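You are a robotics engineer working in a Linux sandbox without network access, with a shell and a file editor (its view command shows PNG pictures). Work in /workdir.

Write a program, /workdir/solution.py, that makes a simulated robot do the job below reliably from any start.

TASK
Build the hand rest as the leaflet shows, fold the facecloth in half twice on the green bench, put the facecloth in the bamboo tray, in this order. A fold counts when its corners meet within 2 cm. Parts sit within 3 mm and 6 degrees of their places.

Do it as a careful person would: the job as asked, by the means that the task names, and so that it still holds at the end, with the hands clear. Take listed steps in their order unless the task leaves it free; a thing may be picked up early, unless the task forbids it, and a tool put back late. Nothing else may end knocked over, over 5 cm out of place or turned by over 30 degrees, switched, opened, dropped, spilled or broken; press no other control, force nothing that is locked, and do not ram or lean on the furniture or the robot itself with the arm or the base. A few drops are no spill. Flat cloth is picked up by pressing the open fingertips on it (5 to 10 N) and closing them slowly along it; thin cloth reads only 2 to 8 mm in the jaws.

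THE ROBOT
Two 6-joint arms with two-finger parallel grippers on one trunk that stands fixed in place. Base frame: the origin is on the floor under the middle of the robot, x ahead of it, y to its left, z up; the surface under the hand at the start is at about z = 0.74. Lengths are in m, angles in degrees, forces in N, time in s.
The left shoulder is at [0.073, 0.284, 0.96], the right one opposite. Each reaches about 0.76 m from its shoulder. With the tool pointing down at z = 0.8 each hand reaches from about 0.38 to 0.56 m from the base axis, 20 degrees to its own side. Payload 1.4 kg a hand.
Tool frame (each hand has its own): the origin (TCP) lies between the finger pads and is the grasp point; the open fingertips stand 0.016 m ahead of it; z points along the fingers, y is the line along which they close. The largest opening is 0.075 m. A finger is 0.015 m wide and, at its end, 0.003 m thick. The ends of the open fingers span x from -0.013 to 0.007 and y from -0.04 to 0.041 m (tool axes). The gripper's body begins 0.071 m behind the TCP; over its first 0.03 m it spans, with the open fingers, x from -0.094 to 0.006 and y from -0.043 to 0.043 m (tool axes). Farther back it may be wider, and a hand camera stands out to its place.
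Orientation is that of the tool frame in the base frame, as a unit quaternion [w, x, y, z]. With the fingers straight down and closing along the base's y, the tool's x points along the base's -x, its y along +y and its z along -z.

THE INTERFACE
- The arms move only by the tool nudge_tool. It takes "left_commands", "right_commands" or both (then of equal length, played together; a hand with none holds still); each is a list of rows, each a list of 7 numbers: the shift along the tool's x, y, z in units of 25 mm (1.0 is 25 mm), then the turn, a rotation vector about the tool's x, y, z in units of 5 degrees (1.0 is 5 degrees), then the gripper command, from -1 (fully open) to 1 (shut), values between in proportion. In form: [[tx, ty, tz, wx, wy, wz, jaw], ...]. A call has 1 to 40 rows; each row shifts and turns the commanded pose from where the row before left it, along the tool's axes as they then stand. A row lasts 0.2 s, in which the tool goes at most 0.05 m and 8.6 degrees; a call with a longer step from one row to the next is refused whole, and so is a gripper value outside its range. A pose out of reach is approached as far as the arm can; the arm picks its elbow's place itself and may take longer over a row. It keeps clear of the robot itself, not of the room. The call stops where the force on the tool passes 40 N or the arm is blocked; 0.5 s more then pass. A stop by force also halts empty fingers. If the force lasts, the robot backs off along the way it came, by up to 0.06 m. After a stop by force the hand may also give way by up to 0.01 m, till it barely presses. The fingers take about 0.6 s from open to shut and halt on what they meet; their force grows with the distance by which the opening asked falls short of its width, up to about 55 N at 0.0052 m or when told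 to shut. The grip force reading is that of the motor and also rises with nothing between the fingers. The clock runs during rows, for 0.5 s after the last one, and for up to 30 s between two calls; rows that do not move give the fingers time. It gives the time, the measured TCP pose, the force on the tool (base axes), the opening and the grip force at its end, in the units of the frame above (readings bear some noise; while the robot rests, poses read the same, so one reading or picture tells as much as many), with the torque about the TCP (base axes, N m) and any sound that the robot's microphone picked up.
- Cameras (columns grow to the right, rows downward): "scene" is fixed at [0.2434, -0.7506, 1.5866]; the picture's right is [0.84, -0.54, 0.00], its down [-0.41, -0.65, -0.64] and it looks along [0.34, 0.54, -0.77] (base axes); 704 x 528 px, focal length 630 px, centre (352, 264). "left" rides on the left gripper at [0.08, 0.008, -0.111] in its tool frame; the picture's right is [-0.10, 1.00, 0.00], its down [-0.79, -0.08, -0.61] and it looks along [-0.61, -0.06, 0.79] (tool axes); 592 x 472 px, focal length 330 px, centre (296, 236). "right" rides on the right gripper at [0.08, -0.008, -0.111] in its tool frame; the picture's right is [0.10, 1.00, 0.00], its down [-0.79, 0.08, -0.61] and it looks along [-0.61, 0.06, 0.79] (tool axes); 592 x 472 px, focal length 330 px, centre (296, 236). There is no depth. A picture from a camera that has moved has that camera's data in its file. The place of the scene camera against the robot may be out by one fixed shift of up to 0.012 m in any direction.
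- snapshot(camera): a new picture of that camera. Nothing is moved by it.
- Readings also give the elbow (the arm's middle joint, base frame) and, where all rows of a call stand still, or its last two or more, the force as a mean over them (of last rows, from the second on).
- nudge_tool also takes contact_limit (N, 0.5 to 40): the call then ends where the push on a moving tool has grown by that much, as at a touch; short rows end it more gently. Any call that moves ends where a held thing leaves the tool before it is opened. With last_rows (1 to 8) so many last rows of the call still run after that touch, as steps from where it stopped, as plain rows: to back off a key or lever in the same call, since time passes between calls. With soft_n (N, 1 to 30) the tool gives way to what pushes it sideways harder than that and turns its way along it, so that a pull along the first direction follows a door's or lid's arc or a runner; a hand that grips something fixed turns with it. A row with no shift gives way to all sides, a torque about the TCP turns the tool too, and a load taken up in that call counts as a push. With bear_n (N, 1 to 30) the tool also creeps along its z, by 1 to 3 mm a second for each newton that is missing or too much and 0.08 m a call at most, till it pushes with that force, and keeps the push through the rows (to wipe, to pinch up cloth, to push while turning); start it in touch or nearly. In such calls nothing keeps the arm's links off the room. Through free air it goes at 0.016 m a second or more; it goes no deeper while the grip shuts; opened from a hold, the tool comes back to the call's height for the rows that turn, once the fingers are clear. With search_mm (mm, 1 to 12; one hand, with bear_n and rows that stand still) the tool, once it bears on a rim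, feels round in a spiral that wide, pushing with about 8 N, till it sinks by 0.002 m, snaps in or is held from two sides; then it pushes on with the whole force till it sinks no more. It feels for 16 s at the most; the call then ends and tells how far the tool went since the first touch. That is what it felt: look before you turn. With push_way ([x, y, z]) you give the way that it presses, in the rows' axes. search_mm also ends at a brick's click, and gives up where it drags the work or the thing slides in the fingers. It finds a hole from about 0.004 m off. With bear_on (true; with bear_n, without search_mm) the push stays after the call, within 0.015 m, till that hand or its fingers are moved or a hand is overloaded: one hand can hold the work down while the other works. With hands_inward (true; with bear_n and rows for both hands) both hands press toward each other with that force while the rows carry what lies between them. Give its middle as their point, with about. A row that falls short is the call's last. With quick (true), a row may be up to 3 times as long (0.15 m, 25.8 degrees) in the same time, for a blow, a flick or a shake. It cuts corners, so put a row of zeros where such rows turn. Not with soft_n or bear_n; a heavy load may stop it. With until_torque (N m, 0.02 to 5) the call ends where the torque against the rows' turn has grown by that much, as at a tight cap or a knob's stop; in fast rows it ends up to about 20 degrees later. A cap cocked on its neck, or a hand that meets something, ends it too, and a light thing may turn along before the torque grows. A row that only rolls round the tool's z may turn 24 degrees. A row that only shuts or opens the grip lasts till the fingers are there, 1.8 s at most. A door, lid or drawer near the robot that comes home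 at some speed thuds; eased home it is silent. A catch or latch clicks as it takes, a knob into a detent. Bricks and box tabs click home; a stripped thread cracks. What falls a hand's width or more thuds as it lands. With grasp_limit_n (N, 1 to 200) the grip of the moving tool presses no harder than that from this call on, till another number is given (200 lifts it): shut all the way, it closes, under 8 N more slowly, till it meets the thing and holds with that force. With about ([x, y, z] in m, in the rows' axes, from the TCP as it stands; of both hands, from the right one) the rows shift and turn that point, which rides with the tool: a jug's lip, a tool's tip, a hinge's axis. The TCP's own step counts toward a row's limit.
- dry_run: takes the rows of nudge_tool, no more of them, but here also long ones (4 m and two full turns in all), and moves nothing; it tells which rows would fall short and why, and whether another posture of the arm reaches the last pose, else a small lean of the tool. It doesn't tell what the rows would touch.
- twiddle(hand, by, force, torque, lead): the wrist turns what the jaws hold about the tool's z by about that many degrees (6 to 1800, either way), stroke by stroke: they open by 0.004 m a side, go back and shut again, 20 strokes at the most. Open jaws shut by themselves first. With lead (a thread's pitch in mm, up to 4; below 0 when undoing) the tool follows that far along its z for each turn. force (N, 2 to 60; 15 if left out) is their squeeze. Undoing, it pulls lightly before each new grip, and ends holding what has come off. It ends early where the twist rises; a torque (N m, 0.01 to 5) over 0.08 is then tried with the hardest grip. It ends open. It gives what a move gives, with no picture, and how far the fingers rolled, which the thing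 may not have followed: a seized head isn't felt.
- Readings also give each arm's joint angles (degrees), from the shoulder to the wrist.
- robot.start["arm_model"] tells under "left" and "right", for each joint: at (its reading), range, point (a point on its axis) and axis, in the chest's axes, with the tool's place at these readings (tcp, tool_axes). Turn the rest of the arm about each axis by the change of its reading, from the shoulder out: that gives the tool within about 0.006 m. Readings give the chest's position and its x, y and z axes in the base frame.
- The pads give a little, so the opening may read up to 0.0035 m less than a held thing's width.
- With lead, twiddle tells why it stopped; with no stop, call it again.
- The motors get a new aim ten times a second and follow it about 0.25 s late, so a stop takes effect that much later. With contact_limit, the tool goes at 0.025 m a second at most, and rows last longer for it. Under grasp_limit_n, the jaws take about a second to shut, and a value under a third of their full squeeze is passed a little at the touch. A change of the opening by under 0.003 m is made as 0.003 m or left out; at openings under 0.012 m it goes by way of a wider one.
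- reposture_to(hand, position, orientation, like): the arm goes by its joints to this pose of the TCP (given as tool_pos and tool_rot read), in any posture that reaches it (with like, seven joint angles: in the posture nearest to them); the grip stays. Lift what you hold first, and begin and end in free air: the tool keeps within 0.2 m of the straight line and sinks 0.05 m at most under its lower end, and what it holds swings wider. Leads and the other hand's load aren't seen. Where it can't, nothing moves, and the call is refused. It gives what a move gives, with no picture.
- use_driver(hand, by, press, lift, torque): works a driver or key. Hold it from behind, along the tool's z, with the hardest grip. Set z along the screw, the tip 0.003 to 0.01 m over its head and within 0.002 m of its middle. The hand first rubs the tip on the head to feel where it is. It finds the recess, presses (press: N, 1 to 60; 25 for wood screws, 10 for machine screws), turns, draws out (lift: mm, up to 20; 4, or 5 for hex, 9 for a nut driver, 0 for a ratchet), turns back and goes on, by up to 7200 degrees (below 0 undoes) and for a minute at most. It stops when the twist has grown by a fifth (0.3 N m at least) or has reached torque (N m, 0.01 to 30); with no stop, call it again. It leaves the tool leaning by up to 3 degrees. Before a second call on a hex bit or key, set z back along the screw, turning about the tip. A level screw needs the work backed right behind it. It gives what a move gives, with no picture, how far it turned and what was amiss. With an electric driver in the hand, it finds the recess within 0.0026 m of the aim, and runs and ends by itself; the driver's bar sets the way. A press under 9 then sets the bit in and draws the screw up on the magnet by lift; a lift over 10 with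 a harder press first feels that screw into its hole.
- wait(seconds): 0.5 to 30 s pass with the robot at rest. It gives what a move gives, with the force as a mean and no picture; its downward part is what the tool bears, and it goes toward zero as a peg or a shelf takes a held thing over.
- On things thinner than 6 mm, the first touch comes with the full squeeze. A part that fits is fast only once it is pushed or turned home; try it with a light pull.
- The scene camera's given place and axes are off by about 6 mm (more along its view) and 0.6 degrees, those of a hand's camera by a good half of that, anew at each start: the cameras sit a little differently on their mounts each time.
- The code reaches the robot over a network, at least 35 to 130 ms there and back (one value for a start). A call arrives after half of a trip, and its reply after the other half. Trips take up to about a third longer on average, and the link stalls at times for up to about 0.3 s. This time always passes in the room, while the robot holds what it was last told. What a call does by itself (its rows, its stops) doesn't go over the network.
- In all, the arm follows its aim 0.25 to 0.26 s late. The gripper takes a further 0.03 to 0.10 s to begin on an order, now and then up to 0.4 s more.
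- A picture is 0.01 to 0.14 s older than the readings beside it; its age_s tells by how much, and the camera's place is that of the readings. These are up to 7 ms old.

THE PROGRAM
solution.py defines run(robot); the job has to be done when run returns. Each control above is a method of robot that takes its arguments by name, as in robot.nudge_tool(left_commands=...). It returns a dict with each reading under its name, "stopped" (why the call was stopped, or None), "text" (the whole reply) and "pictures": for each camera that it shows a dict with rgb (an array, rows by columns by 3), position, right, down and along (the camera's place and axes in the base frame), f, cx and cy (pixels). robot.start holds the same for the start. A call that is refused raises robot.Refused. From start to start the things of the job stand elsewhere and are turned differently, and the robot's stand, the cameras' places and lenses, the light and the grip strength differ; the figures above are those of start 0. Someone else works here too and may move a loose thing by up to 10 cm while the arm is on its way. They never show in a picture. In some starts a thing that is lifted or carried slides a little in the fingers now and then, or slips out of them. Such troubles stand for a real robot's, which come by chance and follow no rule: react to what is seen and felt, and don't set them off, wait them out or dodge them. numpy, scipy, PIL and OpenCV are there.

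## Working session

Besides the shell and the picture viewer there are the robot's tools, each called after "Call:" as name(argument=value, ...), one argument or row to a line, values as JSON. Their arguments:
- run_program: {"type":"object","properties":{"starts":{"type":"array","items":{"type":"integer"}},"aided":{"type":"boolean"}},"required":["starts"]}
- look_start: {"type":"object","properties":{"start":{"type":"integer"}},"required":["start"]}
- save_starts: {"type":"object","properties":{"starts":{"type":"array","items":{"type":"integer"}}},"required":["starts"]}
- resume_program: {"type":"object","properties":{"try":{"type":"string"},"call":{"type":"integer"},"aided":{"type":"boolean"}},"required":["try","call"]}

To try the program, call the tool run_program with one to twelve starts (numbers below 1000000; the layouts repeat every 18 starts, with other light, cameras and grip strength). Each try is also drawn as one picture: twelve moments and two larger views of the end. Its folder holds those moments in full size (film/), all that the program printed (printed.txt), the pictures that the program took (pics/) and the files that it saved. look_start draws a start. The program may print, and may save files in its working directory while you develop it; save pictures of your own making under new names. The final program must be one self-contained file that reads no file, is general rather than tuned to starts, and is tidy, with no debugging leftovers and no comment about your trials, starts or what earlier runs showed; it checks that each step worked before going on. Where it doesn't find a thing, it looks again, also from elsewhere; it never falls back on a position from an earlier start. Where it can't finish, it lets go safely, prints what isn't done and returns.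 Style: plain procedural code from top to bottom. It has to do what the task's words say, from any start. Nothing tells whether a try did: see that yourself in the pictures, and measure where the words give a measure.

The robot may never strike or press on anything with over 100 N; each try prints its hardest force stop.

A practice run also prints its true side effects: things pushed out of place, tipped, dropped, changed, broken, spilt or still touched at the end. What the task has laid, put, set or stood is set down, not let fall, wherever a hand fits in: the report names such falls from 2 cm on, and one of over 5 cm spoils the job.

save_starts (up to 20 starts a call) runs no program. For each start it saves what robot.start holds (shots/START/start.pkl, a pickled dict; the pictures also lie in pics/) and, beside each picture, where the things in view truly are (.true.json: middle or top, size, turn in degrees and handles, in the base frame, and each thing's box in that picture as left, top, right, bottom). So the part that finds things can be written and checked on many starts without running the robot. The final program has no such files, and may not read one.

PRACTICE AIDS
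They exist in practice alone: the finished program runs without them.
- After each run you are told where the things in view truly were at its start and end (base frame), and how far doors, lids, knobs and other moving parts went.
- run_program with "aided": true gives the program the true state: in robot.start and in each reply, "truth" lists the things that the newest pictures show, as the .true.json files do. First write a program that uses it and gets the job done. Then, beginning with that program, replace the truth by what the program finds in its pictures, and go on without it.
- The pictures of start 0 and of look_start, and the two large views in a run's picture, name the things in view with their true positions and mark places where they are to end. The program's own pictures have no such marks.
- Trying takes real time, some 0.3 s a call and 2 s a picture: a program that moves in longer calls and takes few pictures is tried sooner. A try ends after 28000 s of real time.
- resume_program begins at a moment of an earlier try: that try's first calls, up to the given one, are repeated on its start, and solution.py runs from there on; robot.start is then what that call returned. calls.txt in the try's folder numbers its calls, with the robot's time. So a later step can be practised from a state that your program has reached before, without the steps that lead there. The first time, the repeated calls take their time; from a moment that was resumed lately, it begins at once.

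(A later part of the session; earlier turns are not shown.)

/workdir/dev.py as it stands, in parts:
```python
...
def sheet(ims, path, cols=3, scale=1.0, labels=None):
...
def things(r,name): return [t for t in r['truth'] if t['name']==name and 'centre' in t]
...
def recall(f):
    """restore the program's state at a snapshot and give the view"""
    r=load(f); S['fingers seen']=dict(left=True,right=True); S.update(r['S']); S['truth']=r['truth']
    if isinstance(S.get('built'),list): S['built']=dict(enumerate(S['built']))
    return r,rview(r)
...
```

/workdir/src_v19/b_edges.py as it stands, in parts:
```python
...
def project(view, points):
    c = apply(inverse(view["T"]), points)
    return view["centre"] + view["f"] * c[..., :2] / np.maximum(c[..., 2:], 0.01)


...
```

```bash
cd /workdir; python3 exp/f2.py 034 0,29,19,22,23,33,3,8,12,16,2,14 | cut -c1-420; for s in 29 16 2 14; do echo "== $s"; tail -7 runs/034_start$s/log.txt | cut -c1-170; done
```

```text
0 hang z 20 36; w293 yaw4 z1,10; fold N(6,5,6) F(3,0,6); pinc N(-3,6,17) F(0,0,6); laid N(0,5,17) F(-1,0,6); over (-2,0,10)(-32,6,29)(-33,0,11) [33]; fold (-2,-1,6)(-4,8,22)(-25,-5,15) [26]; pinc  [23]; hang  [20]; laid  [17]; stow  [25]; pinc  [17]; hang  [17]; laid  [17]; stow  [27]; pinc  [19]; hang  [19]; laid  [19]; stow  [28]
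29 hang z 38 28; w293 yaw6 z0,2; fold N(7,-6,18) F(5,0,6); fold N(-3,-6,12) F(-1,0,6)
19 hang z 31 26; w296 yaw2 z0,1; fold N(4,0,6) F(5,0,11); pinc N(-3,-2,19) F(1,-1,7); laid N(0,-3,19) F(1,-1,7); over (1,-1,6)(-19,5,46)(-18,10,27) [23]; fold (2,0,6)(21,7,14)(-4,-4,18) [28]; pinc  [26]; hang  [25]; laid  [24]; stow  [26]; pinc  [21]; hang  [19]; laid  [20]; stow  [24]; stow  [23]
22 hang z 34 33; w294 yaw4 z2,9; fold N(2,-5,5) F(1,-3,7); pinc N(-1,-3,0) F(-1,-2,6); laid N(0,-3,1) F(-1,-3,7); over (0,-3,6)(-48,-15,14)(-47,-11,13) [50]; fold (0,-3,6)(-22,-19,24)(-31,-21,21) [38]; pinc  [36]; hang  [39]; laid  [31]; stow  [46]; pinc  [47]; hang  [138]; laid N(12,4,-4) F(2,-3,10); stow  [191]
23 hang z 18 67; w294 yaw9 z0,2; fold N(-2,3,7) F(-3,-23,16); pinc N(0,2,6) F(-9,-24,16); laid N(0,1,7) F(-13,-24,15); over (-4,-25,16)(-71,7,36)(-72,5,29) [75]; fold (-5,-25,19)(-41,0,15)(-62,0,21) [63]; stow  [63]; stow  [63]; stow  [63]
33 hang z 27 53; w290 yaw10 z0,12; fold N(11,-6,5) F(0,-2,9); pinc N(-2,-10,7) F(0,-3,9); laid N(2,-9,14) F(0,-2,9); over (1,-1,8)(-72,-39,21)(-74,-29,8) [83]; fold (0,-2,8)(-40,-49,-2)(-59,-48,1) [76]; stow  [81]; stow  [81]; stow  [81]
3 hang z 24 31; w297 yaw8 z0,8; fold N(5,0,6) F(2,1,5); pinc N(-1,-2,13) F(2,1,6); laid N(0,-2,13) F(2,1,6); over (1,1,6)(-27,-3,39)(-28,0,25) [29]; fold (1,1,5)(4,-5,16)(-13,-14,16) [21]; stow  [21]; stow  [21]; stow  [21]
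8 hang z 27 29; w294 yaw0 z2,7; fold N(11,4,6) F(7,4,5); pinc N(-2,1,13) F(5,2,5); laid N(0,1,13) F(5,2,5); over (4,0,7)(-24,1,33)(-24,0,20) [29]; fold (5,2,6)(9,7,27)(-11,-14,22) [30]; pinc  [22]; hang  [22]; laid  [26]; stow  [26]; pinc  [29]; hang  [29]; laid  [26]; stow  [28]; pinc  [20]; hang  [18]; laid  [21]; stow  [28]
12 hang z 30 31; w293 yaw4 z8,0; fold N(11,-5,-1) F(7,1,11); pinc N(1,-5,6) F(8,2,12); laid N(2,-4,6) F(7,1,10); over (7,2,7)(-42,-29,27)(-43,-23,21) [59]; fold (7,3,8)(2,-16,8)(-24,-33,18) [48]; pinc  [44]; hang  [210]; laid N(123,4,5) F(-132,-16,16); stow  [153]; stow  [151]; pinc  [136]; hang  [141]; laid N(195,-38,93) F(-112,-10,-11); stow  [228]
16 hang z 41 38; w292 yaw-3 z4,9; fold N(13,-8,18) F(7,-2,9); fold N(4,-9,11) F(7,-2,8)
2 hang z 43 40; w295 yaw3 z1,10; fold N(12,-10,19) F(6,3,6); fold N(3,-10,14) F(6,2,6)
14 hang z 40 30; w291 yaw3 z2,4; fold N(11,-7,18) F(2,0,17); fold N(2,-8,21) F(4,0,16)
== 29
[ 372.5]   seize left 235 [0. 0.]
[ 372.5]   replanned 235
[ 374.6] TRUTH opened open 0.51 top 0.757 [[568, 223, 751], [286, 181, 756], [289, 188, 745], [569, 224, 745]] sides [285, 13, 282, 6] 
[ 376.8] TRUTH folded open 0.51 top 0.757 [[568, 223, 751], [284, 182, 757], [287, 189, 745], [569, 224, 745]] sides [287, 14, 284, 6] 
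[ 385.9]   survey left (0.044, 34, array([0.4296, 0.2681]))
[ 393.1]   survey left (0.0446, 0, array([0.4278, 0.2673]))
[ 393.1] BOX [155.3 301.3] 0.0446
== 16
[ 334.1]   seize left 258 [0. 0.]
[ 334.1]   replanned 258
[ 336.3] TRUTH opened open 0.51 top 0.761 [[558, -4, 756], [273, 16, 760], [269, 26, 749], [551, -1, 748]] sides [286, 15, 283, 11] 
[ 338.5] TRUTH folded open 0.51 top 0.761 [[558, -4, 756], [273, 16, 760], [269, 26, 749], [551, -1, 748]] sides [286, 15, 283, 11] 
[ 347.8]   survey left (0.044, 24, array([0.4294, 0.079 ]))
[ 355.2]   survey left (0.0444, 0, array([0.428, 0.079]))
[ 355.2] BOX [152.9 302.2] 0.0444
== 2
[ 313.9]   seize left 220 [0. 0.]
[ 313.9]   replanned 220
[ 315.8] TRUTH opened open 0.5 top 0.767 [[587, 41, 754], [320, 42, 761], [315, 51, 745], [581, 38, 748]] sides [267, 19, 266, 9] 
[ 317.8] TRUTH folded open 0.51 top 0.764 [[587, 41, 754], [312, 43, 760], [308, 53, 746], [581, 38, 748]] sides [275, 18, 273, 9] 
[ 326.9]   survey left (0.0419, 46, array([0.462 , 0.1149]))
[ 334.2]   survey left (0.0438, 0, array([0.4563, 0.1133]))
[ 334.2] BOX [152.2 297.2] 0.0438
== 14
[ 270.6]   replanned 181
[ 272.1]   seize left 191 [0. 0.]
[ 272.1]   replanned 191
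[ 274.2] TRUTH opened open 0.5 top 0.764 [[307, -13, 743], [310, -21, 764], [594, -4, 759], [590, -5, 743]] sides [23, 285, 17, 283] 
[ 276.4] TRUTH folded open 0.5 top 0.764 [[307, -13, 743], [310, -21, 764], [594, -4, 759], [590, -5, 743]] sides [23, 285, 17, 283] 
[ 285.6]   survey left (0.0457, 0, array([0.4435, 0.0588]))
[ 285.6] BOX [155.6 308.6] 0.0457
```

```bash
cd /workdir; cat > exp/v15.py <<'EOF'
# pictures after the k-th scene_<tag> snap: v15.py run starts tag:k cam_tag[:n],... [half]
exec(open('/workdir/dev.py').read())
ims=[];labels=[]; tags=sys.argv[4].split(','); H=int(sys.argv[5]) if len(sys.argv)>5 else 0; Z=int(os.environ.get('Z',400))
for s in sys.argv[2].split(','):
    fs=sorted(glob.glob(f'/workdir/runs/{sys.argv[1]}_start{s}/snap_*'))
    name,_,k=sys.argv[3].partition(':'); i=[j for j,f in enumerate(fs) if f.endswith('scene_'+name+'.pkl')]
    if len(i)<=int(k or 0): continue
    fs=fs[i[int(k or 0)]:]
    for tag in tags:
        name,_,k=tag.partition(':'); m=[f for f in fs if f.endswith('_'+name+'.pkl')]
        try: f=m[int(k or 0)]
        except IndexError: ims.append(np.zeros((10,10,3),np.uint8)); labels.append(''); continue
        r,v=recall(f); im=v['rgb'].copy(); c=things(r,'facecloth')
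        if c:
            u=project(v,np.array(c[0]['own_corners']))
            if H:
                m=np.median(u,0) if r['cam']!='scene' else project(v,np.array([c[0]['centre']]))[0]; h=H if r['cam']!='scene' else 70
                im=cv2.resize(cv2.getRectSubPix(im,(2*h,2*h),tuple(map(float,m))),(Z,Z),interpolation=cv2.INTER_CUBIC); u=(u-m)*Z/2/h+Z/2
            if os.environ.get('DOTS','1')=='1':
              for p in u: cv2.circle(im,tuple(np.clip(p,-9999,9999).round().astype(int).tolist()),2,(0,0,255),-1)
        ims.append(im); labels.append(f'{s} {tag}')
sheet(ims,'/workdir/pics/a.png',int(os.environ.get('COLS',len(tags))),float(os.environ.get('SC',1)),labels)
EOF
rm -f pics/a.png; COLS=4 Z=360 python3 exp/v15.py 034 0,19,8,3,22,12,23,33 folded:1 right_hover 110; for s in 0 22 23 33 12 3; do echo "== $s"; awk '/TRUTH folded/{n++} n==1' runs/034_start$s/log.txt | grep -v "TRUTH\|survey" | sed -E 's/^\[[ 0-9.]*\] +//; s/ +/ /g' | tr '\n' ';' | cut -c1-700; echo; done
```

```text
== 0
BOX [152.6 307.3] 0.0455;seize right 31 [-1.2 -1.2];cut short: stopped in row 2 (right hand): the force on the tool passed its limit at 40 N (the reading;shut right [ 7.4 11.6 9.9] [0.8, 1.8, 0.9] 0.0032;seize left 46 [-3.4 -6.1];shut left [19. -6.9 -1.1] [-2.2, 0.8, 5.6] 0.0042;drag 0.045 0.250846473047333 [31, 36];marks [(None, 0.0038), ([4.4, 3.0], 0.0032)];marks [([0.0, 2.5], 0.0032)];marks [([12.5, 2.5], 0.0032)];miss [([-0.2, -4.0, -4.5], 0.0032), ([1.5, 0.3, 0.2], 0.004)];

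== 22
BOX [152.4 303.5] 0.0449;seize right 31 [-0. 11.9];shut right [10.2 6.5 0.2] [-2.4, -1.6, 8.4] 0.0038;seize left 43 [ 1.4 -5.4];shut left [29.8 -9.9 3.6] [-1.1, -0.3, 2.9] 0.0054;drag 0.135 0.15165929460426203 [31, 40];marks [([18.0, -19.8], 0.0054), (None, 0.0035)];marks [([-11.5, -17.6], 0.0035)];marks [([7.5, -10.0], 0.0035)];STEERED right [3. 0.] [0.1 1. 0. ];miss [([0.7, 1.4, 2.5], 0.0035), ([-5.3, 0.5, -0.5], 0.0054)];

== 23
BOX [157.7 307.9] 0.046;seize right 31 [-0.3 8.9];shut right [15.9 6.1 -2.4] [-2.8, -0.9, 5.7] 0.0059;seize left 38 [-0.4 -7.1];replanned 43;shut left [29.8 -9.8 3.4] [-2.7, 0.7, 3.8] 0.0062;drag 0.09 0.19857961658326975 [31, 41];marks [([19.0, -28.3], 0.0055), (None, 0.0035)];marks [([17.7, -36.5], 0.0035)];STEERED right [18. 18.] [0.5 0.9 0. ];marks [(None, 0.0035)];STEERED right [9. 9.] [0.5 0.9 0. ];cut short: ['the arm is stretched; short by 0.006 m and 0.0 degrees'];STEERED right [9. 9.] [0.5 0.9 0. ];miss [([10.1, -12.6, -0.2], 0.0035), ([-5.0, 0.3, -4.4], 0.0055)];STEERED right [3. 3.] [0.5 0.9 0. ];

== 33
BOX [153.5 302.7] 0.0446;seize right 31 [ 7.8 16.8];shut right [16.1 12.2 4.7] [-2.3, -2.3, 5.7] 0.0075;seize left 52 [-3.8 -4.5];replanned 97;shut left [42.9 -7.2 12.6] [-0.6, 0.3, 0.7] 0.0063;drag 0.135 0.13229424549063634 [31, 41];marks [(None, 0.0057), (None, 0.0048)];marks [(None, 0.0048)];marks [(None, 0.0051)];miss [([-1.3, -4.1, -4.0], 0.0051), ([0.3, -0.2, -0.6], 0.006)];

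== 12
BOX [153.1 309.3] 0.0455;seize right 31 [ 2.4 14. ];shut right [18.4 10.6 3.7] [-2.0, -0.2, 5.7] 0.0038;seize left 42 [ 4.6 -3.7];replanned 68;shut left [30.6 -7. 6.3] [-1.0, -1.2, 0.6] 0.0048;drag 0.105 0.17613534544702825 [31, 41];marks [(None, 0.0047), (None, 0.0036)];marks [([23.7, 0.3], 0.0036)];marks [([15.0, 2.5], 0.0038)];miss [([-5.7, -1.6, 1.2], 0.0038), ([-0.4, -0.5, -1.1], 0.0047)];

== 3
BOX [151.1 305.3] 0.0455;seize right 31 [ 3.2 11.4];shut right [17.2 8.2 1.7] [-1.9, -1.4, 6.9] 0.0036;seize left 87 [-0.5 -3.8];replanned 94;shut left [ 40.3 -19.6 17.5] [-0.6, -0.1, 0.8] 0.0024;drag 0.06 0.21760351689008 [31, 40];marks [([18.2, -7.8], 0.0022), ([21.9, -0.0], 0.0036)];marks [([0.0, -5.0], 0.0036)];marks [([10.0, 2.5], 0.0036)];miss [([1.5, 2.6, 0.7], 0.0036), ([-5.0, -1.8, -1.7], 0.0022)];
```

View /workdir/pics/a.png

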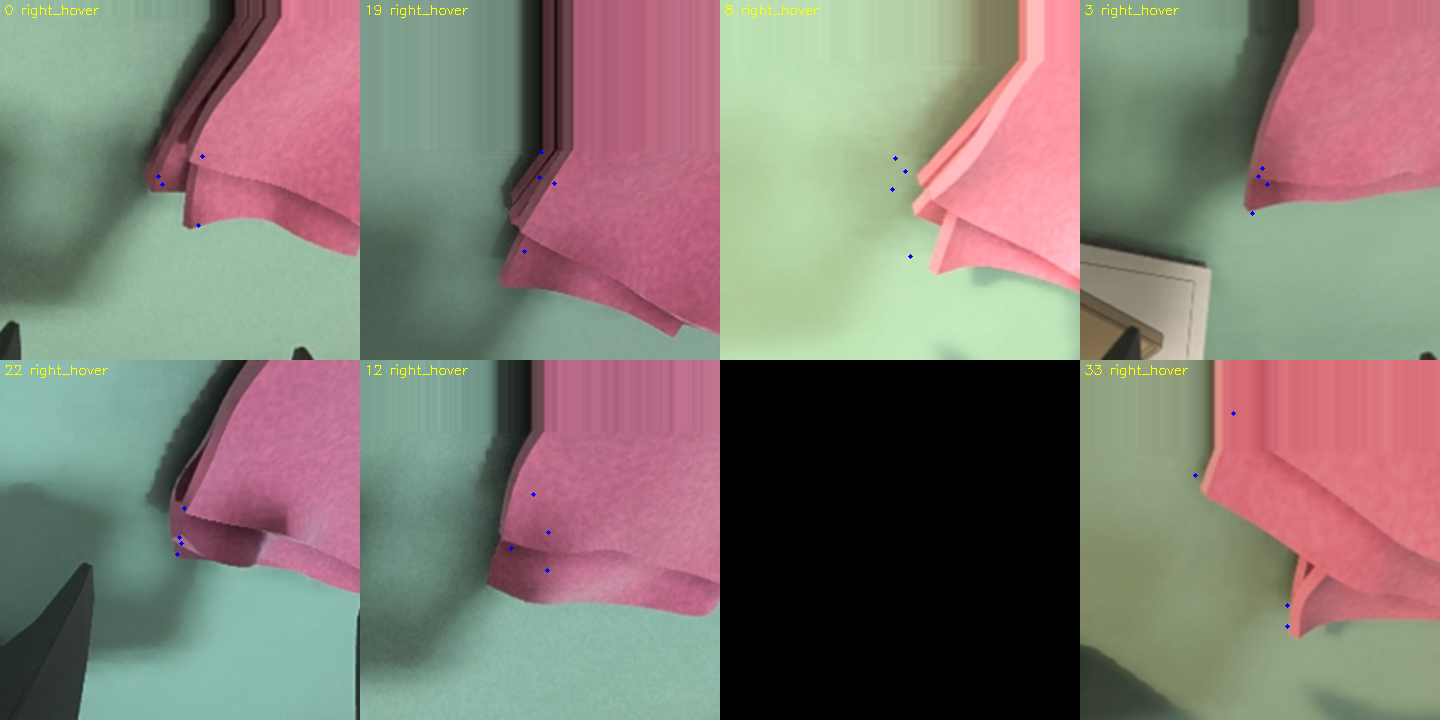

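```bash
cd /workdir; wc -l src/*.py; cat src/i_handle.py
```

```text
   246 src/a_base.py
   217 src/b_edges.py
    51 src/c_things.py
   124 src/d_calib.py
   167 src/e_find.py
   145 src/f_reach.py
   317 src/g_build.py
   167 src/h_cloth.py
   528 src/i_handle.py
    56 src/j_stow.py
   109 src/z_dev.py
  2127 total


# ---------------------------------------------------------------- handling the cloth

SIDE = 0.298
STIFFNESS = np.array([80.0, 80.0, 80.0, 10.0, 10.0, 10.0])
QUARTERS = np.array([[-1, -1, 0], [1, -1, 0], [1, 1, 0], [-1, 1, 0]]) / 2
INSET = 0.022
# For one, two and four layers: the fingers' opening, the inner one's depth beyond the usual, the tool's tilt,
# the share of the opening by which the hand goes inward while it closes, and the least opening that shows a hold.
GRIPS = {1: dict(width=0.04, deeper=0.0, tilt=3, draw=0.3, least=0.001),
         2: dict(width=0.046, deeper=0.006, tilt=12, draw=0.45, least=0.001),
         4: dict(width=0.06, deeper=0.016, tilt=17, draw=0.45, least=0.0055)}
SIDES = dict(left=(1, 3, 2), right=(-1, 0, 1))


def tips(T):
    return apply(T, [0, 0, TIP])


def leaning(hand, p, heading, pitch=0.0, roll=0.0):
    """The fingertips at p, the tool leaning outward as little as the arm needs."""
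    outward = heading_of(p - S["arm"][hand]["base"])
    upright = down_pose(p, outward + np.clip(wrap(heading - outward), -105, 105), pitch, roll)[:3, :3]
    best = (-np.inf, None)
    for lean in [*range(0, 61, 2), *range(-2, -21, -2)]:
        R = turn(way(outward - 90), lean) @ upright
        T = frame(R, p - TIP * R[:, 2])
        best = min(best, (slack(hand, T), T), key=lambda option: -option[0])
        if best[0] >= 6:
            break
    return best[1]


def bother(hand, p, *attitude):
    """Cost of having the fingertips at p: a tool that has to lean (at the bench it may not), little reach or little room left."""
    T = leaning(hand, p, *attitude) if p[2] > BENCH_Z else down_pose(p, *attitude) @ frame(np.eye(3), -TIP * UP)
    lean = np.degrees(np.linalg.norm(offset(T, down_pose(p, *attitude))[3:]))
    lacks = 0.035 - gap_to(apply(T, OPEN_GRIPPER), *rest_box()), 0.014 - room_for(shifted(T, 0.017 * UP), 0.046)
    return lean ** 2 / 30 + 10 * max(0, 6 + 2 * (p[2] <= BENCH_Z) - slack(hand, T)) + 3000 * np.maximum(lacks, 0).sum()


def strain(hand, points):
    """How awkward it is for a hand to have its fingertips at these places."""
    r, z = np.linalg.norm((np.asarray(points) - S["arm"][hand]["base"])[..., :2], axis=-1), np.asarray(points)[..., 2] - BENCH_Z
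    lean = np.maximum(r - 0.47 + 2 * z * z, 0) * 215 * (1 - z)
    return lean ** 2 / 30 + 3000 * np.maximum(0.26 - r, 0) + 3000 * np.maximum(0.23 - np.asarray(points)[..., 0], 0)


def beyond(points, T, size):
    """How far these places lie outside the footprint of a box."""
    return (np.abs(apply(inverse(T), points)[..., :2]) - np.array(size[:2]) / 2).max(-1)


def crowding(points):
    """Cost of cloth at these places (the last but one axis) for lying off the free bench or near other things."""
    at = cells(points)
    inside = sample(cv2.distanceTransform(S["free"], cv2.DIST_L2, 3) * MAP_STEP, at, nearest=True)
    lacks = [0.025 - inside, 0.035 - sample(S["distance"], at), 0.035 - beyond(points, tray(), TRAY_SIZE),
             0.08 - beyond(points, seat_pose(BRIDGE), SIZE["bridge"])]
    return 5000 * np.maximum(lacks, 0).max(-1).sum(0) + 60 * (inside == 0).sum(-1)


def squares():
    """Corners of many places for the spread cloth (near right, far right, far left, near left) and the cost of each."""
    xs, ys, yaws = (a.ravel() for a in np.meshgrid(np.arange(0.3, 0.56, 0.01), np.arange(-0.2, 0.5, 0.01), np.arange(-45, 6, 5)))
    turns = Rotation.from_rotvec(np.outer(np.radians(yaws), UP)).as_matrix()
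    corners = np.einsum("nij,kj->nki", turns, SIDE * QUARTERS) + np.column_stack([xs, ys, 0 * xs + CLOTH_Z])[:, None]
    cost = crowding(np.concatenate([corners + s * (np.roll(corners, 1, 1) - corners) for s in (0, 0.25, 0.5, 0.75)], 1))
    cost += 2000 * np.maximum(0.26 - corners[:, :, 0], 0).sum(1) + 2 * strain("right", corners[:, 0]) + 2 * np.maximum(yaws, 0)
    return corners, cost + strain("right", corners[:, :2]).sum(1) + strain("left", corners[:, 2:]).sum(1)


def plan_drag(F):
    """Cost and length of the best pull toward the robot for a strip that lies at F, so that its far end is within easy reach."""
    yaw, best = heading_of(F[:3, 0]), (np.inf, 0.0)
    for drag in np.arange(0, 0.151, 0.015):
        far = F @ frame(np.eye(3), [SIDE - drag, 0, 0])
        cost = 2500 * drag ** 2 + bother("right", apply(far, [-0.015, INSET, 0.016]), yaw + 90, 30)
        if cost < best[0]:
            cost += bother("right", apply(far, [0.02, INSET, 0.04]), yaw + 90, 30) + bother("right", far[:3, 3], yaw + 45, 0, 17)
            best = min(best, (cost + bother("left", apply(far, [-0.015, SIDE / 2 - INSET, 0.016]), yaw - 90, 30), drag))
    return best


def strip_place():
    """Where the once folded cloth is to lie, lengthwise ahead of the robot: the frame of its near right corner."""
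    known = {}

    def place(x, y, yaw):
        return frame(turn(UP, 5 * yaw), [0.01 * x, 0.01 * y, CLOTH_Z])

    def cost(step):
        if step not in known:
            F, yaw = place(*step), 5 * step[2]
            stops = [("left", (0.28, -0.011, 0.305), 0, 0, -20), ("left", (0.28, 0.01, 0.01), 0, 0, -20), ("left", (-0.002, 0.135, -0.005), -90, 30, 12),
                     ("right", (0.02, 0.195, 0.105), 0, 0, 30), ("right", (0.02, -0.01, 0.01), 0, 0, 30), ("right", (-0.002, 0.01, -0.005), 90, 30, -12)]
            known[step] = crowding(apply(F, [(a, b, 0) for a in np.linspace(0, SIDE, 5) for b in (0, 0.2)])) + 0.05 * (yaw - 10) ** 2
            gap = apart({hand: leaning(hand, apply(F, [a, 0.15, 0.15]), yaw, 0, roll) for hand, a, roll in (("left", 0.28, -20), ("right", 0.02, 30))})
            known[step] += 4000 * max(0, 0.018 - gap) + plan_drag(F)[0] + sum(bother(hand, apply(F, p), yaw + turned, *tilts) for hand, p, turned, *tilts in stops)
        return known[step]
    best = min([(x, y, 1) for x in (29, 34) for y in (-2, 4, 10, 16)], key=cost)
    for _ in range(20):
        best = min([best] + [tuple(best + sign * np.array(d)) for sign in (1, -1) for d in ((1, 0, 0), (0, 1, 0), (0, 0, 1), (1, 1, 0), (0, 1, -1))], key=cost)
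    log('strip', best, round(cost(best)), 'drag', np.round(plan_drag(place(*best)), 3))  #dev
    return place(*best)


def four_corners(cloth):
    """The outline's outermost points along the two crossed lines on which it is longest, counterclockwise."""
    reach = cloth["outline"] @ np.array([way(heading) for heading in range(0, 360, 2)]).T
    first = reach.max(0).reshape(4, -1).sum(0).argmax()
    return cloth["outline"][reach.argmax(0)[first::45]]


def room_for(T, width):
    """How far the gripper at T keeps from the bench and all that stands on it."""
    at = apply(T, gripper_points(width))
    return min(clearance(at, obstacles()), (sample(S["distance"], cells(at)) + 0.2 * (at[:, 2] - BENCH_Z)).min() - 0.025)


def plan_pinch(hand, corner, inward, swing, leeway=10, grip=GRIPS[1], beside=None, toward=None):
    """Cost and pose of the best way to set one fingertip on the cloth's corner and the other, lower one outside it on the bench.
    swing: degrees between the way inward and that of the closing; beside: the other hand's pose; toward: a side for the tool to face."""
    spot = corner + (0.026 + 0.005 * abs(swing) / 45) * inward + grip["deeper"] * way(heading_of(inward) + swing)
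    tilt, plans = np.radians(grip["tilt"]), []
    for off in (d for d in range(-leeway, leeway + 1, 10) if abs(swing + d) < 56):
        closing = heading_of(inward) + swing + off
        p = np.array([*spot[:2], BENCH_Z]) + grip["width"] / 2 * (np.sin(tilt) * UP - np.cos(tilt) * way(closing))
        for heading in (closing + 90, closing - 90):
            for pitch in range(-25, 41, 5) if toward is None or way(heading) @ toward > 0 else ():
                R = turn(way(closing - 90), grip["tilt"]) @ down_pose(p, heading, pitch)[:3, :3]
                T = frame(R, p - TIP * R[:, 2])
                reach = min(slack(hand, T), slack(hand, shifted(T, 0.06 * UP)) + 3)
                plans.append((off * off / 60 + abs(pitch) + 15 * max(0, 8 - reach) + 0.03 * abs(joints(hand, T)[0][5]), T))
    best = (np.inf, None)
    for cost, T in sorted(plans, key=lambda plan: plan[0]):
        if cost < best[0]:
            room = room_for(shifted(T, 0.017 * UP), grip["width"] + 0.01)
            if beside is not None:
                room = min(room, *[apart({hand: shifted(T, lift * UP), other(hand): beside}) + 0.002 for lift in (0, 0.03, 0.07)])
            best = min(best, (cost + 1e4 * max(0, 0.012 - room), T), key=lambda plan: plan[0])
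    return best


def apart(poses):
    """The gap between the two arms."""
    clouds = []
    for hand, T in poses.items():
        links, axes = joint_axes(hand, T)
        parts = ((apply(T, gripper_points(0.045)), 0.01), (walk(links[2:5], 0.03)[0], 0.05), (walk(links[1:3], 0.03)[0], 0.07),
                 (links[4] - np.outer([0.025, 0.05], axes[4]), 0.06))
        clouds.append(np.vstack([np.column_stack([points, np.full(len(points), radius)]) for points, radius in parts]))
    a, b = clouds
    return (np.linalg.norm(a[:, None, :3] - b[:, :3], axis=2) - a[:, None, 3] - b[:, 3]).min()


def hover(hand, T):
    """Go above a pinch and look."""
    above = leaning(hand, tips(T) + 0.07 * UP, heading_of(-T[:3, 0]))
    travel(hand, shifted(T, 0.07 * UP) if slack(hand, shifted(T, 0.07 * UP)) > 0 else above, width=MAX_OPENING, speed=0.25)
    return look(hand)


def outermost(view, p, inward, reach=0.05, margin=0.0):
    """The cloth's outermost point near p in this picture; None if the cloth does not end there, or within margin of what is hidden."""
    cloth = cloth_in(chart(view))
    if not cloth:
        return None
    off = cloth["outline"] - p
    best = cloth["outline"][(off @ inward + 0.25 * np.linalg.norm(off, axis=1) + 9 * (np.linalg.norm(off, axis=1) > reach)).argmin()]
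    cut_off = (np.linalg.norm(cloth["hidden"] - best, axis=1) < margin).any()
    return best if np.linalg.norm(best - p) < reach - 0.005 and not cut_off else None


def pressing(hand, force):
    """The command under which the soft arm presses this much harder with its fingertips, without sliding."""
    points, axes = joint_axes(hand, pose(hand))
    torques = (np.cross(tips(pose(hand)) - points, -force * UP) * axes).sum(1)
    return bent(hand, S["aim"][hand], torques / STIFFNESS)


def push(hand):
    return S["now"][hand + "_contact_force"][2]


def touch(hand, T):
    """Come down on T till the fingertips bear lightly; False if the hand does not get there."""
    for height in (0.025, 0.012, 0.010):
        if height > 0.01 or np.linalg.norm((tips(here(hand)) - tips(T))[:2]) > 0.002:
            correct(hand, shifted(T, height * UP))
    if np.linalg.norm(tips(here(hand)) - tips(T)) > 0.03:
        return False
    free = push(hand)
    for step in ((tips(here(hand)) - tips(T))[2] + 0.002, 0.005, 0.005, 0.006, 0.006, 0.006):
        before = pose(hand)[2, 3]
        move(hand, shifted(S["aim"][hand], -step * UP), speed=0.04)
        if push(hand) > max(free, 0) + 1.5 and before - pose(hand)[2, 3] < step - 0.0025:
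            break
    return True


def pinch(hand, T, inward, grip, force):
    """Press the open fingertips on the cloth, close them slowly and lift a little; True if the cloth is held.
    Meanwhile the hand goes inward and sinks, so that the outer finger slides along the bench."""
    closing, width = T[:3, 1] * np.sign(T[:3, 1] @ inward), grip["width"]
    slide = width * (grip["draw"] * closing * [1, 1, 0] - 0.3 * closing[2] * UP)
    S["jaw"][hand] = width
    if not touch(hand, T):
        return False
    light, touched, lacking = S["aim"][hand], pose(hand), force - push(hand)
    move(hand, pressing(hand, lacking if lacking < -3 else max(lacking, 1.5)), speed=0.04)
    stages = np.linspace(0, 1, 8)[1:]
    play({hand: [shifted(S["aim"][hand], s * slide) for s in stages]}, {hand: width * (1 - stages)})
    set_jaws(hand, 0.0)
    log('  shut', hand, mm(tips(here(hand)) - tips(T)), S['now'][hand + '_contact_force'], opening(hand))  #dev
    if opening(hand) < 0.003 and grip["tilt"] < 7:
        feel_bench(hand, BENCH_Z + 0.001)
    eased = shifted(light, pose(hand)[:3, 3] - touched[:3, 3])
    move(hand, eased, shifted(eased, 0.01 * UP), speed=0.05)
    return opening(hand) > grip["least"]


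def holds_cloth(hand):
    return opening(hand) > 0.001


def glide(legs, speed, widths=None):
    """Move the hands through their commanded poses, pushed aside or up wherever a gripper would come near the hand rest."""
    paths, (B, size) = route(legs, speed), rest_box()
    for hand, path in paths.items():
        clouds = [apply(true_pose(hand, T), gripper_points(0.05)) for T in path]
        tip = apply(inverse(B), tips(path[np.argmin([gap_to(cloud, B, size) for cloud in clouds])]))
        aside = B[:3, :3] @ unit((tip - np.clip(tip, -np.array(size) / 2, np.array(size) / 2)) * [1, 1, 0])
        needs, away = min((([next((d for d in np.arange(0, 0.15, 0.003) if gap_to(cloud + d * v, B, size) > 0.014), 0.15) for cloud in clouds], v)
                           for v in (aside, UP)), key=lambda option: max(option[0]))
        if max(needs): log('  STEERED', hand, mm([max(needs), needs[-1]]), away.round(1))  #dev
        rows = np.arange(len(path))
        shifts = np.minimum((needs - 0.008 * np.abs(rows - rows[:, None])).max(1), 0.008 * (rows + 1))
        paths[hand] = [shifted(T, d * away) for T, d in zip(path, shifts)]
    return play(paths, widths and {hand: np.linspace(*widths[hand], len(path)) for hand, path in paths.items()})


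def let_go(hands, onward=(0, 0, 0), sweep_by=0.015, width=0.04):
    """Open the fingers and lift them off the cloth; onward: the way in which the held edge is to fall."""
    if not hands:
        return
    aims = {hand: true_pose(hand, S["aim"][hand]) for hand in hands}
    aside = {hand: T[:3, 1] * np.sign(T[:3, 1] @ onward) for hand, T in aims.items()}

    def moved(hand, more=0.0):
        shift = width / 2 * aside[hand] * [1, 1, np.sign(aside[hand][2])] + more
        return reading_for(hand, within_reach(hand, shifted(aims[hand], shift)))
    glide({hand: [moved(hand)] for hand in hands}, 0.04, {hand: np.maximum([0.012, width], S["jaw"][hand]) for hand in hands})
    cshow('opened')  #dev
    glide({hand: [moved(hand, sweep_by * np.array(onward) + z * UP) for z in (0.02, 0.065)] for hand in hands}, 0.07)
    for hand in hands:
        rise(hand, aims[hand][2, 3] + 0.04 - here(hand)[2, 3])


def carry(paths, speed=0.1):
    """Take the fingertips of each hand through its places, each with the tool's attitude; True if all went well."""
    reply = glide({hand: [reading_for(hand, leaning(hand, *stop)) for stop in path] for hand, path in paths.items()}, speed)
    arrived = all(np.linalg.norm(tips(here(hand)) - path[-1][0]) < 0.04 for hand, path in paths.items())
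    return arrived and not reply["stopped"] and all(map(holds_cloth, paths))


def set_down(hands):
    """Lower what is held to the bench where the hands are, and let it go."""
    for _ in range(2):
        places = {hand: tips(here(hand)) for hand in hands}
        if any(holds_cloth(hand) and p[2] > CLOTH_Z + 0.03 for hand, p in places.items()):
            carry({hand: [([max(p[0], 0.26), p[1], CLOTH_Z + 0.02], facing(hand))] for hand, p in places.items()})
    let_go(hands)


def facing(hand):
    """The heading of a hand's tool, were it stood upright."""
    R = here(hand)[:3, :3]
    return heading_of(-Rotation.align_vectors([-UP], [R[:, 2]])[0].as_matrix() @ R[:, 0])


def target_for(corners, inertia=1500):
    """The square to spread the cloth on, as a place for each of its corners; inertia weighs the way there."""
    places, cost = S["squares"]
    ways = np.array([((places - np.roll(corners, -k, 0)) ** 2).sum((1, 2)) for k in range(4)])
    total = cost + inertia * ways.min(0)
    for _ in range(12):
        best = total.argmin()
        if plan_pair(places[best])[0] < 50:
            break
        total += 15 * (np.linalg.norm(places - places[best], axis=2).max(1) < 0.035)
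    log('target', places[best].mean(0)[:2], 'cost', round(cost[best]), 'of', round(cost.min()))  #dev
    return np.roll(places[best], ways[:, best].argmin(), 0)


def seize(hand, corner, inward, swings, leeway=10, grip=GRIPS[1], **options):
    """Find a corner of the cloth from above and pinch it, trying each swing in turn.
    Gives where this hand saw the corner, or None if it holds nothing."""
    for swing, (force, steeper) in zip(swings, ((7, 0), (9, 3), (9, -2))):
        tried = dict(grip, tilt=grip["tilt"] + steeper)
        cost, T = plan_pinch(hand, corner, inward, swing, leeway, tried, **options)
        seen = outermost(hover(hand, T), corner, inward) if cost < 200 else corner
        log('  seize', hand, round(cost), None if seen is None else mm(seen - corner)[:2])  #dev
        if seen is None:
            break
        T, corner = shifted(T, seen - corner), seen
        gap = apart({hand: T, other(hand): here(other(hand))})
        if cost >= 200 or min(room_for(shifted(T, 0.017 * UP), grip["width"]), gap) < 0.008 or slack(hand, T) < 3:
            cost, T = plan_pinch(hand, corner, inward, swing, leeway, tried, **options)
            log('  replanned', round(cost))  #dev
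        if cost < 130:
            if pinch(hand, T, way(heading_of(inward) + swing), tried, force):
                return seen
            let_go([hand], -inward, 0.0)
    return None


def stroke(hand, start, end):
    """Fingertip places and headings along a straight stroke over the bench."""
    points = [(start + s * (end - start)) * [1, 1, 0] + (BENCH_Z + 0.003) * UP for s in np.linspace(0, 1, 5)]
    return [(p, heading_of(p - S["arm"][hand]["base"])) for p in points]


def pull(hand, start, end):
    """Set the shut fingertips on the cloth and slide it along the bench."""
    park(other(hand))
    poses = [leaning(hand, *stop) for stop in stroke(hand, start, end)]
    travel(hand, leaning(hand, start + 0.07 * UP, heading_of(-poses[0][:3, 0])), width=0.0, speed=0.25)
    if touch(hand, poses[0]):
        press = (S["aim"][hand] - reading_for(hand, poses[0]))[2, 3] - 0.002
        glide({hand: [shifted(reading_for(hand, T), press * UP) for T in poses]}, 0.07)
        log('  pulled', hand, mm(press * UP)[2], mm(tips(here(hand)) - end), S['now'][hand + '_contact_force'])  #dev
    rise(hand, 0.05)


def axes_of(corners):
    """The directions ahead and to the left along the sides of a four-cornered piece."""
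    ahead, left = corners[1] + corners[2] - corners[0] - corners[3], corners[2] + corners[3] - corners[0] - corners[1]
    ahead = unit(unit(ahead) + np.cross(unit(left), UP))
    return ahead, np.cross(UP, ahead)


def in_order(corners, ahead=-20):
    """The corners as near right, far right, far left and near left."""
    return max((np.roll(corners, k, 0) for k in range(4)), key=lambda c: axes_of(c)[0] @ way(ahead))


def plan_pair(corners):
    """Cost of pinching the two near corners from the front, and the right hand's pose for it."""
    ahead, left = axes_of(corners)
    guess = leaning("right", corners[0] + INSET * left, heading_of(left), 20)
    first, T = plan_pinch("left", corners[3], unit(ahead - left), 45, beside=guess, toward=left)
    second, T = plan_pinch("right", corners[0], unit(ahead + left), -45, beside=T)
    log('pair', round(first), round(second), 'yaw', round(heading_of(ahead)))  #dev
    return first + second, T


def seize_pair(corners, swings, **options):
    """Pinch both near corners; gives where each hand saw its own, or None with both hands empty."""
    ahead, left = axes_of(corners)
    seen, beside = {}, plan_pair(corners)[1]
    park("right")
    for hand, (side, near, _) in SIDES.items():
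        seen[hand] = seize(hand, corners[near], unit(ahead - side * left), side * np.array(swings), beside=beside, **options)
        beside = here(hand)
        if seen[hand] is None:
            let_go(list(seen)[:-1], -ahead, 0.0)
            return None
    return seen


def hang_and_lay(corners, square):
    """Lift the cloth by its near corners till it hangs free, and lay it out on the square."""
    seen = seize_pair(corners, (45, 0, -45))
    if not seen:
        return
    ahead, left = axes_of(square)
    width = min(np.linalg.norm(corners[0] - corners[3]) + 0.01, SIDE) - 2 * INSET - 0.004
    rise, lay = {}, {}
    for hand, (side, near, _) in SIDES.items():
        start, heading = tips(here(hand)), facing(hand)
        middle = square.mean(0) + side * width / 2 * left + (seen[hand] - corners[near]) * [0.5, 0.5, 0]
        turned = wrap(heading_of(left * np.sign(here(hand)[:3, 1] @ (ahead - side * left))) + 180 - heading)
        pitch = -10 * side * np.sign(way(heading + turned) @ left)
        top = middle - 0.185 * ahead + 0.305 * UP
        rise[hand] = [(start + (top - start) * [s ** 2, s ** 2, s], heading + s * turned, pitch) for s in np.linspace(0, 1, 7)[1:]]
        lay[hand] = [(middle + s * ahead + z * UP, heading + turned, pitch)
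                     for s, z in ((-0.165, 0.28), (-0.115, 0.255), (-0.07, 0.225), (-0.01, 0.165), (0.045, 0.105), (0.1, 0.045), (0.135, 0.008))]
        log('  turn', hand, round(heading), round(turned))  #dev
    if carry(rise, 0.12) or any(map(holds_cloth, HANDS)) and tips(here("left"))[2] > CLOTH_Z + 0.15:
        if carry(lay, 0.1):
            return let_go(HANDS, ahead)
    set_down(HANDS)


def is_flat(cloth, corners):
    sides = np.linalg.norm(corners - np.roll(corners, 1, 0), axis=1)
    diagonals = np.linalg.norm(corners[:2] - corners[2:], axis=1) / np.sqrt(2)
    size = np.sqrt(cloth["area"])
    log('shape', (sides * 1000).round(), (diagonals * 1000).round(), 'area', round(size * 1000))  #dev
    return size > SIDE - 0.014 and sides.min() > size - 0.018 and diagonals.min() > size - 0.014


def spread_out(cloth):
    """One step toward a flat cloth; gives the place where it then lies, or None if it is ready to be folded."""
    corners = in_order(four_corners(cloth))
    flat, handy = is_flat(cloth, corners), plan_pair(corners)[0] < 80
    if handy and flat and strain("right", corners[1]) + strain("left", corners[2]) < 50:
        return None
    S["pulls"] += 1
    if handy and np.linalg.norm(corners[0] - corners[3]) > min(0.21, 0.27 - 0.02 * S["pulls"]):
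        S["pulls"] = 0
        square = in_order(target_for(corners, 0))
        hang_and_lay(corners, square)
        return square.mean(0)
    goals, plans = target_for(corners), []
    for corner, goal, weight in zip(corners, goals, (1, 0.3, 0.3, 1)):
        inward = unit(cloth["middle"] - corner)
        need = weight * ((corner - goal) @ inward + 0.5 * np.linalg.norm(goal - corner))
        start = spot_on(cloth, corner)
        for hand in HANDS:
            cost = sum(bother(hand, *stop) for stop in stroke(hand, start, start + goal - corner)[::2])
            plans.append((cost / 8000 - need + 0.01 * (hand != nearest_hand(cloth["middle"])), hand, start, start + goal - corner))
    log('pull', [round(1000 * p[0]) for p in plans], *[np.round(x[:2], 2) for x in min(plans, key=lambda plan: plan[0])[2:]])  #dev
    pull(*min(plans, key=lambda plan: plan[0])[1:])
    return (cloth["middle"] + goals.mean(0)) / 2


def spot_on(cloth, corner):
    """The place nearest to a corner that lies well on the cloth."""
    spots = places(np.argwhere(cv2.erode(cloth["mask"], disc(0.018)))[:, ::-1])
    return spots[np.linalg.norm(spots - corner, axis=1).argmin()] if len(spots) else cloth["middle"]


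def find_marks(marks, reach):
    """Let each hand look for the corner that it is to meet; gives those that were seen."""
    seen = {hand: outermost(look(hand), corner, inward, reach, 0.004) for hand, (corner, inward) in marks.items()}
    log('  marks', [(None if p is None else mm(p - marks[hand][0])[:2].tolist(), opening(hand)) for hand, p in seen.items()])  #dev
    return {hand: p for hand, p in seen.items() if p is not None}


def land(marks, aim, attitudes, onward):
    """Bring the held corners down on their marks and let the held edge fall onward; aim gives the fingertips' places for the marks.
    Only the right hand sees its mark to the end; a mark that is not seen is taken to be as far off as the other."""
    sighted = set()
    for back, z, hands, reach in ((0.035, 0.028, HANDS, 0.07), (0.012, 0.012, ["right"], 0.05), (0, 0, ["right"], 0.025)):
        seen = find_marks({hand: marks[hand] for hand in hands}, reach)
        sighted |= set(seen)
        moved = next((p - marks[hand][0] for hand, p in seen.items()), 0)
        marks = {hand: (seen.get(hand, corner + moved * (hand not in sighted)), inward) for hand, (corner, inward) in marks.items()}
        ends = aim({hand: corner for hand, (corner, _) in marks.items()})
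        if back and not carry({hand: [(end - back * onward + z * UP, *attitudes[hand])] for hand, end in ends.items()}, 0.07):
            return set_down(HANDS)
        snap('left', 'landing')  #dev
    for _ in range(2):
        glide({hand: [shifted(S["aim"][hand], end - tips(here(hand)))] for hand, end in ends.items()}, 0.04)
    log('  miss', [(mm(ends[hand] - tips(here(hand))).tolist(), opening(hand)) for hand in ends])  #dev
    cshow('over'); snap('right', 'landing')  #dev
    let_go(HANDS, onward)


def first_fold(cloth, F):
    """Hang the cloth by its near corners, swing it a quarter round, lay half of it out to the left and fold the rest back.
    F: the frame of the corner where the right hand is to end."""
    corners = in_order(four_corners(cloth))
    ahead, left, yaw = F[:3, 0], F[:3, 1], heading_of(F[:3, 0])
    if not seize_pair(corners, (45, 45, 35), toward=axes_of(corners)[1]):
        return
    cshow('pinched')  #dev
    starts, rolls = {hand: tips(here(hand)) for hand in HANDS}, dict(left=-20, right=30)
    line, width = heading_of(starts["left"] - starts["right"]), np.linalg.norm(starts["left"] - starts["right"])
    along = dict(left=(SIDE + width) / 2, right=(SIDE - width) / 2)
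    top = apply(F, [along["right"], -0.018, 0.305])
    swing = {hand: [] for hand in HANDS}
    for s, t in [(0.02, 0), (0.1, 0), (0.25, 0), (0.6, 0), (0.9, 0), (1, 0.2), (1, 0.4), (1, 0.6), (1, 0.8), (1, 1)]:
        p, heading = starts["right"] + (top - starts["right"]) * [t, t, s], line + t * wrap(yaw - line)
        for hand in HANDS:
            swing[hand].append((p + width * way(heading) * (hand == "left"), heading + (1 - t) * wrap(facing(hand) - line), 0, t * rolls[hand]))
    attitudes = {hand: (yaw, 0, rolls[hand]) for hand in HANDS}
    lay = {hand: [(apply(F, [along[hand], b, z]), *attitudes[hand]) for b, z in
                  ((0.005, 0.28), (0.055, 0.255), (0.098, 0.225), (0.155, 0.165), (0.2, 0.105), (0.155, 0.078), (0.105, 0.052))] for hand in HANDS}
    if not carry(swing, 0.12):
        return set_down(HANDS)
    cshow('hang')  #dev
    if not carry(lay, 0.09):
        return set_down(HANDS)
    cshow('laid')  #dev
    marks = dict(left=(apply(F, [SIDE, 0.01, 0]), unit(left - ahead)), right=(apply(F, [0, 0.01, 0]), unit(left + ahead)))
    grips = dict(left=(-0.009, 0.012, 0.009), right=(0.021, 0.009, 0.009))
    land(marks, lambda seen: {hand: seen[hand] + F[:3, :3] @ grips[hand] for hand in HANDS}, attitudes, -left)


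def box_of(cloth):
    """The corners of the least rectangle round the cloth, in order."""
    box = cv2.boxPoints(cv2.minAreaRect(cloth["outline"][:, :2].astype(np.float32))).astype(float)
    box = np.column_stack([box, np.full(4, CLOTH_Z)])
    return in_order(box if np.cross(box[1] - box[0], box[2] - box[1])[2] > 0 else box[::-1], 5)


def second_fold(cloth):
    """Pinch both layers at the two near corners of the strip, draw it nearer and take them over onto the far ones."""
    corners = box_of(cloth)
    ahead, left = axes_of(corners)
    drag = plan_drag(frame(turn(UP, heading_of(ahead)), corners[0]))[1]
    park("left")
    beside, attitudes = leaning("left", corners[3] + INSET * (ahead - left), heading_of(-left), 30), {}
    for hand in ("right", "left"):
        side, near, _ = SIDES[hand]
        if seize(hand, corners[near], unit(ahead - side * left), [side * 45] * 2, 0, GRIPS[2], beside=beside, toward=-side * left) is None:
            return let_go(list(attitudes), -ahead, 0.0)
        beside = here(hand)
        attitudes[hand] = heading_of(-side * left), np.degrees(np.arcsin(-side * beside[:3, 2] @ left))
    cshow('pinched')  #dev
    starts = {hand: tips(here(hand)) * [1, 1, 0] + CLOTH_Z * UP for hand in HANDS}
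    length = (corners[1] - starts["right"]) @ ahead - drag
    lift = [(0, 0.04 + 0.3 * drag), (0, 0.055 + drag)] if drag else [(0.01, 0.025), (0.05, 0.06)]
    arc = lift + [(max(length - 0.17, 0), 0.07 + 0.4 * drag), (length - 0.125, 0.065), (length - 0.085, 0.04)]
    log('  drag', drag, length, [round(a[1]) for a in attitudes.values()])  #dev
    if not carry({hand: [(starts[hand] + s * ahead + z * UP, *attitudes[hand]) for s, z in arc] for hand in HANDS}, 0.08):
        return set_down(HANDS)
    cshow('laid')  #dev

    def aim(seen):
        end = seen["right"] + 0.016 * UP - 0.014 * ahead + 0.016 * left
        skew = np.clip((seen["left"] - seen["right"]) @ ahead, -0.015, 0.015)
        return dict(right=end, left=end + left * ((starts["left"] - starts["right"]) @ left) + skew * ahead)
    land({hand: (corners[far] - drag * ahead, -unit(ahead + side * left)) for hand, (side, _, far) in SIDES.items()}, aim, attitudes, ahead)
```

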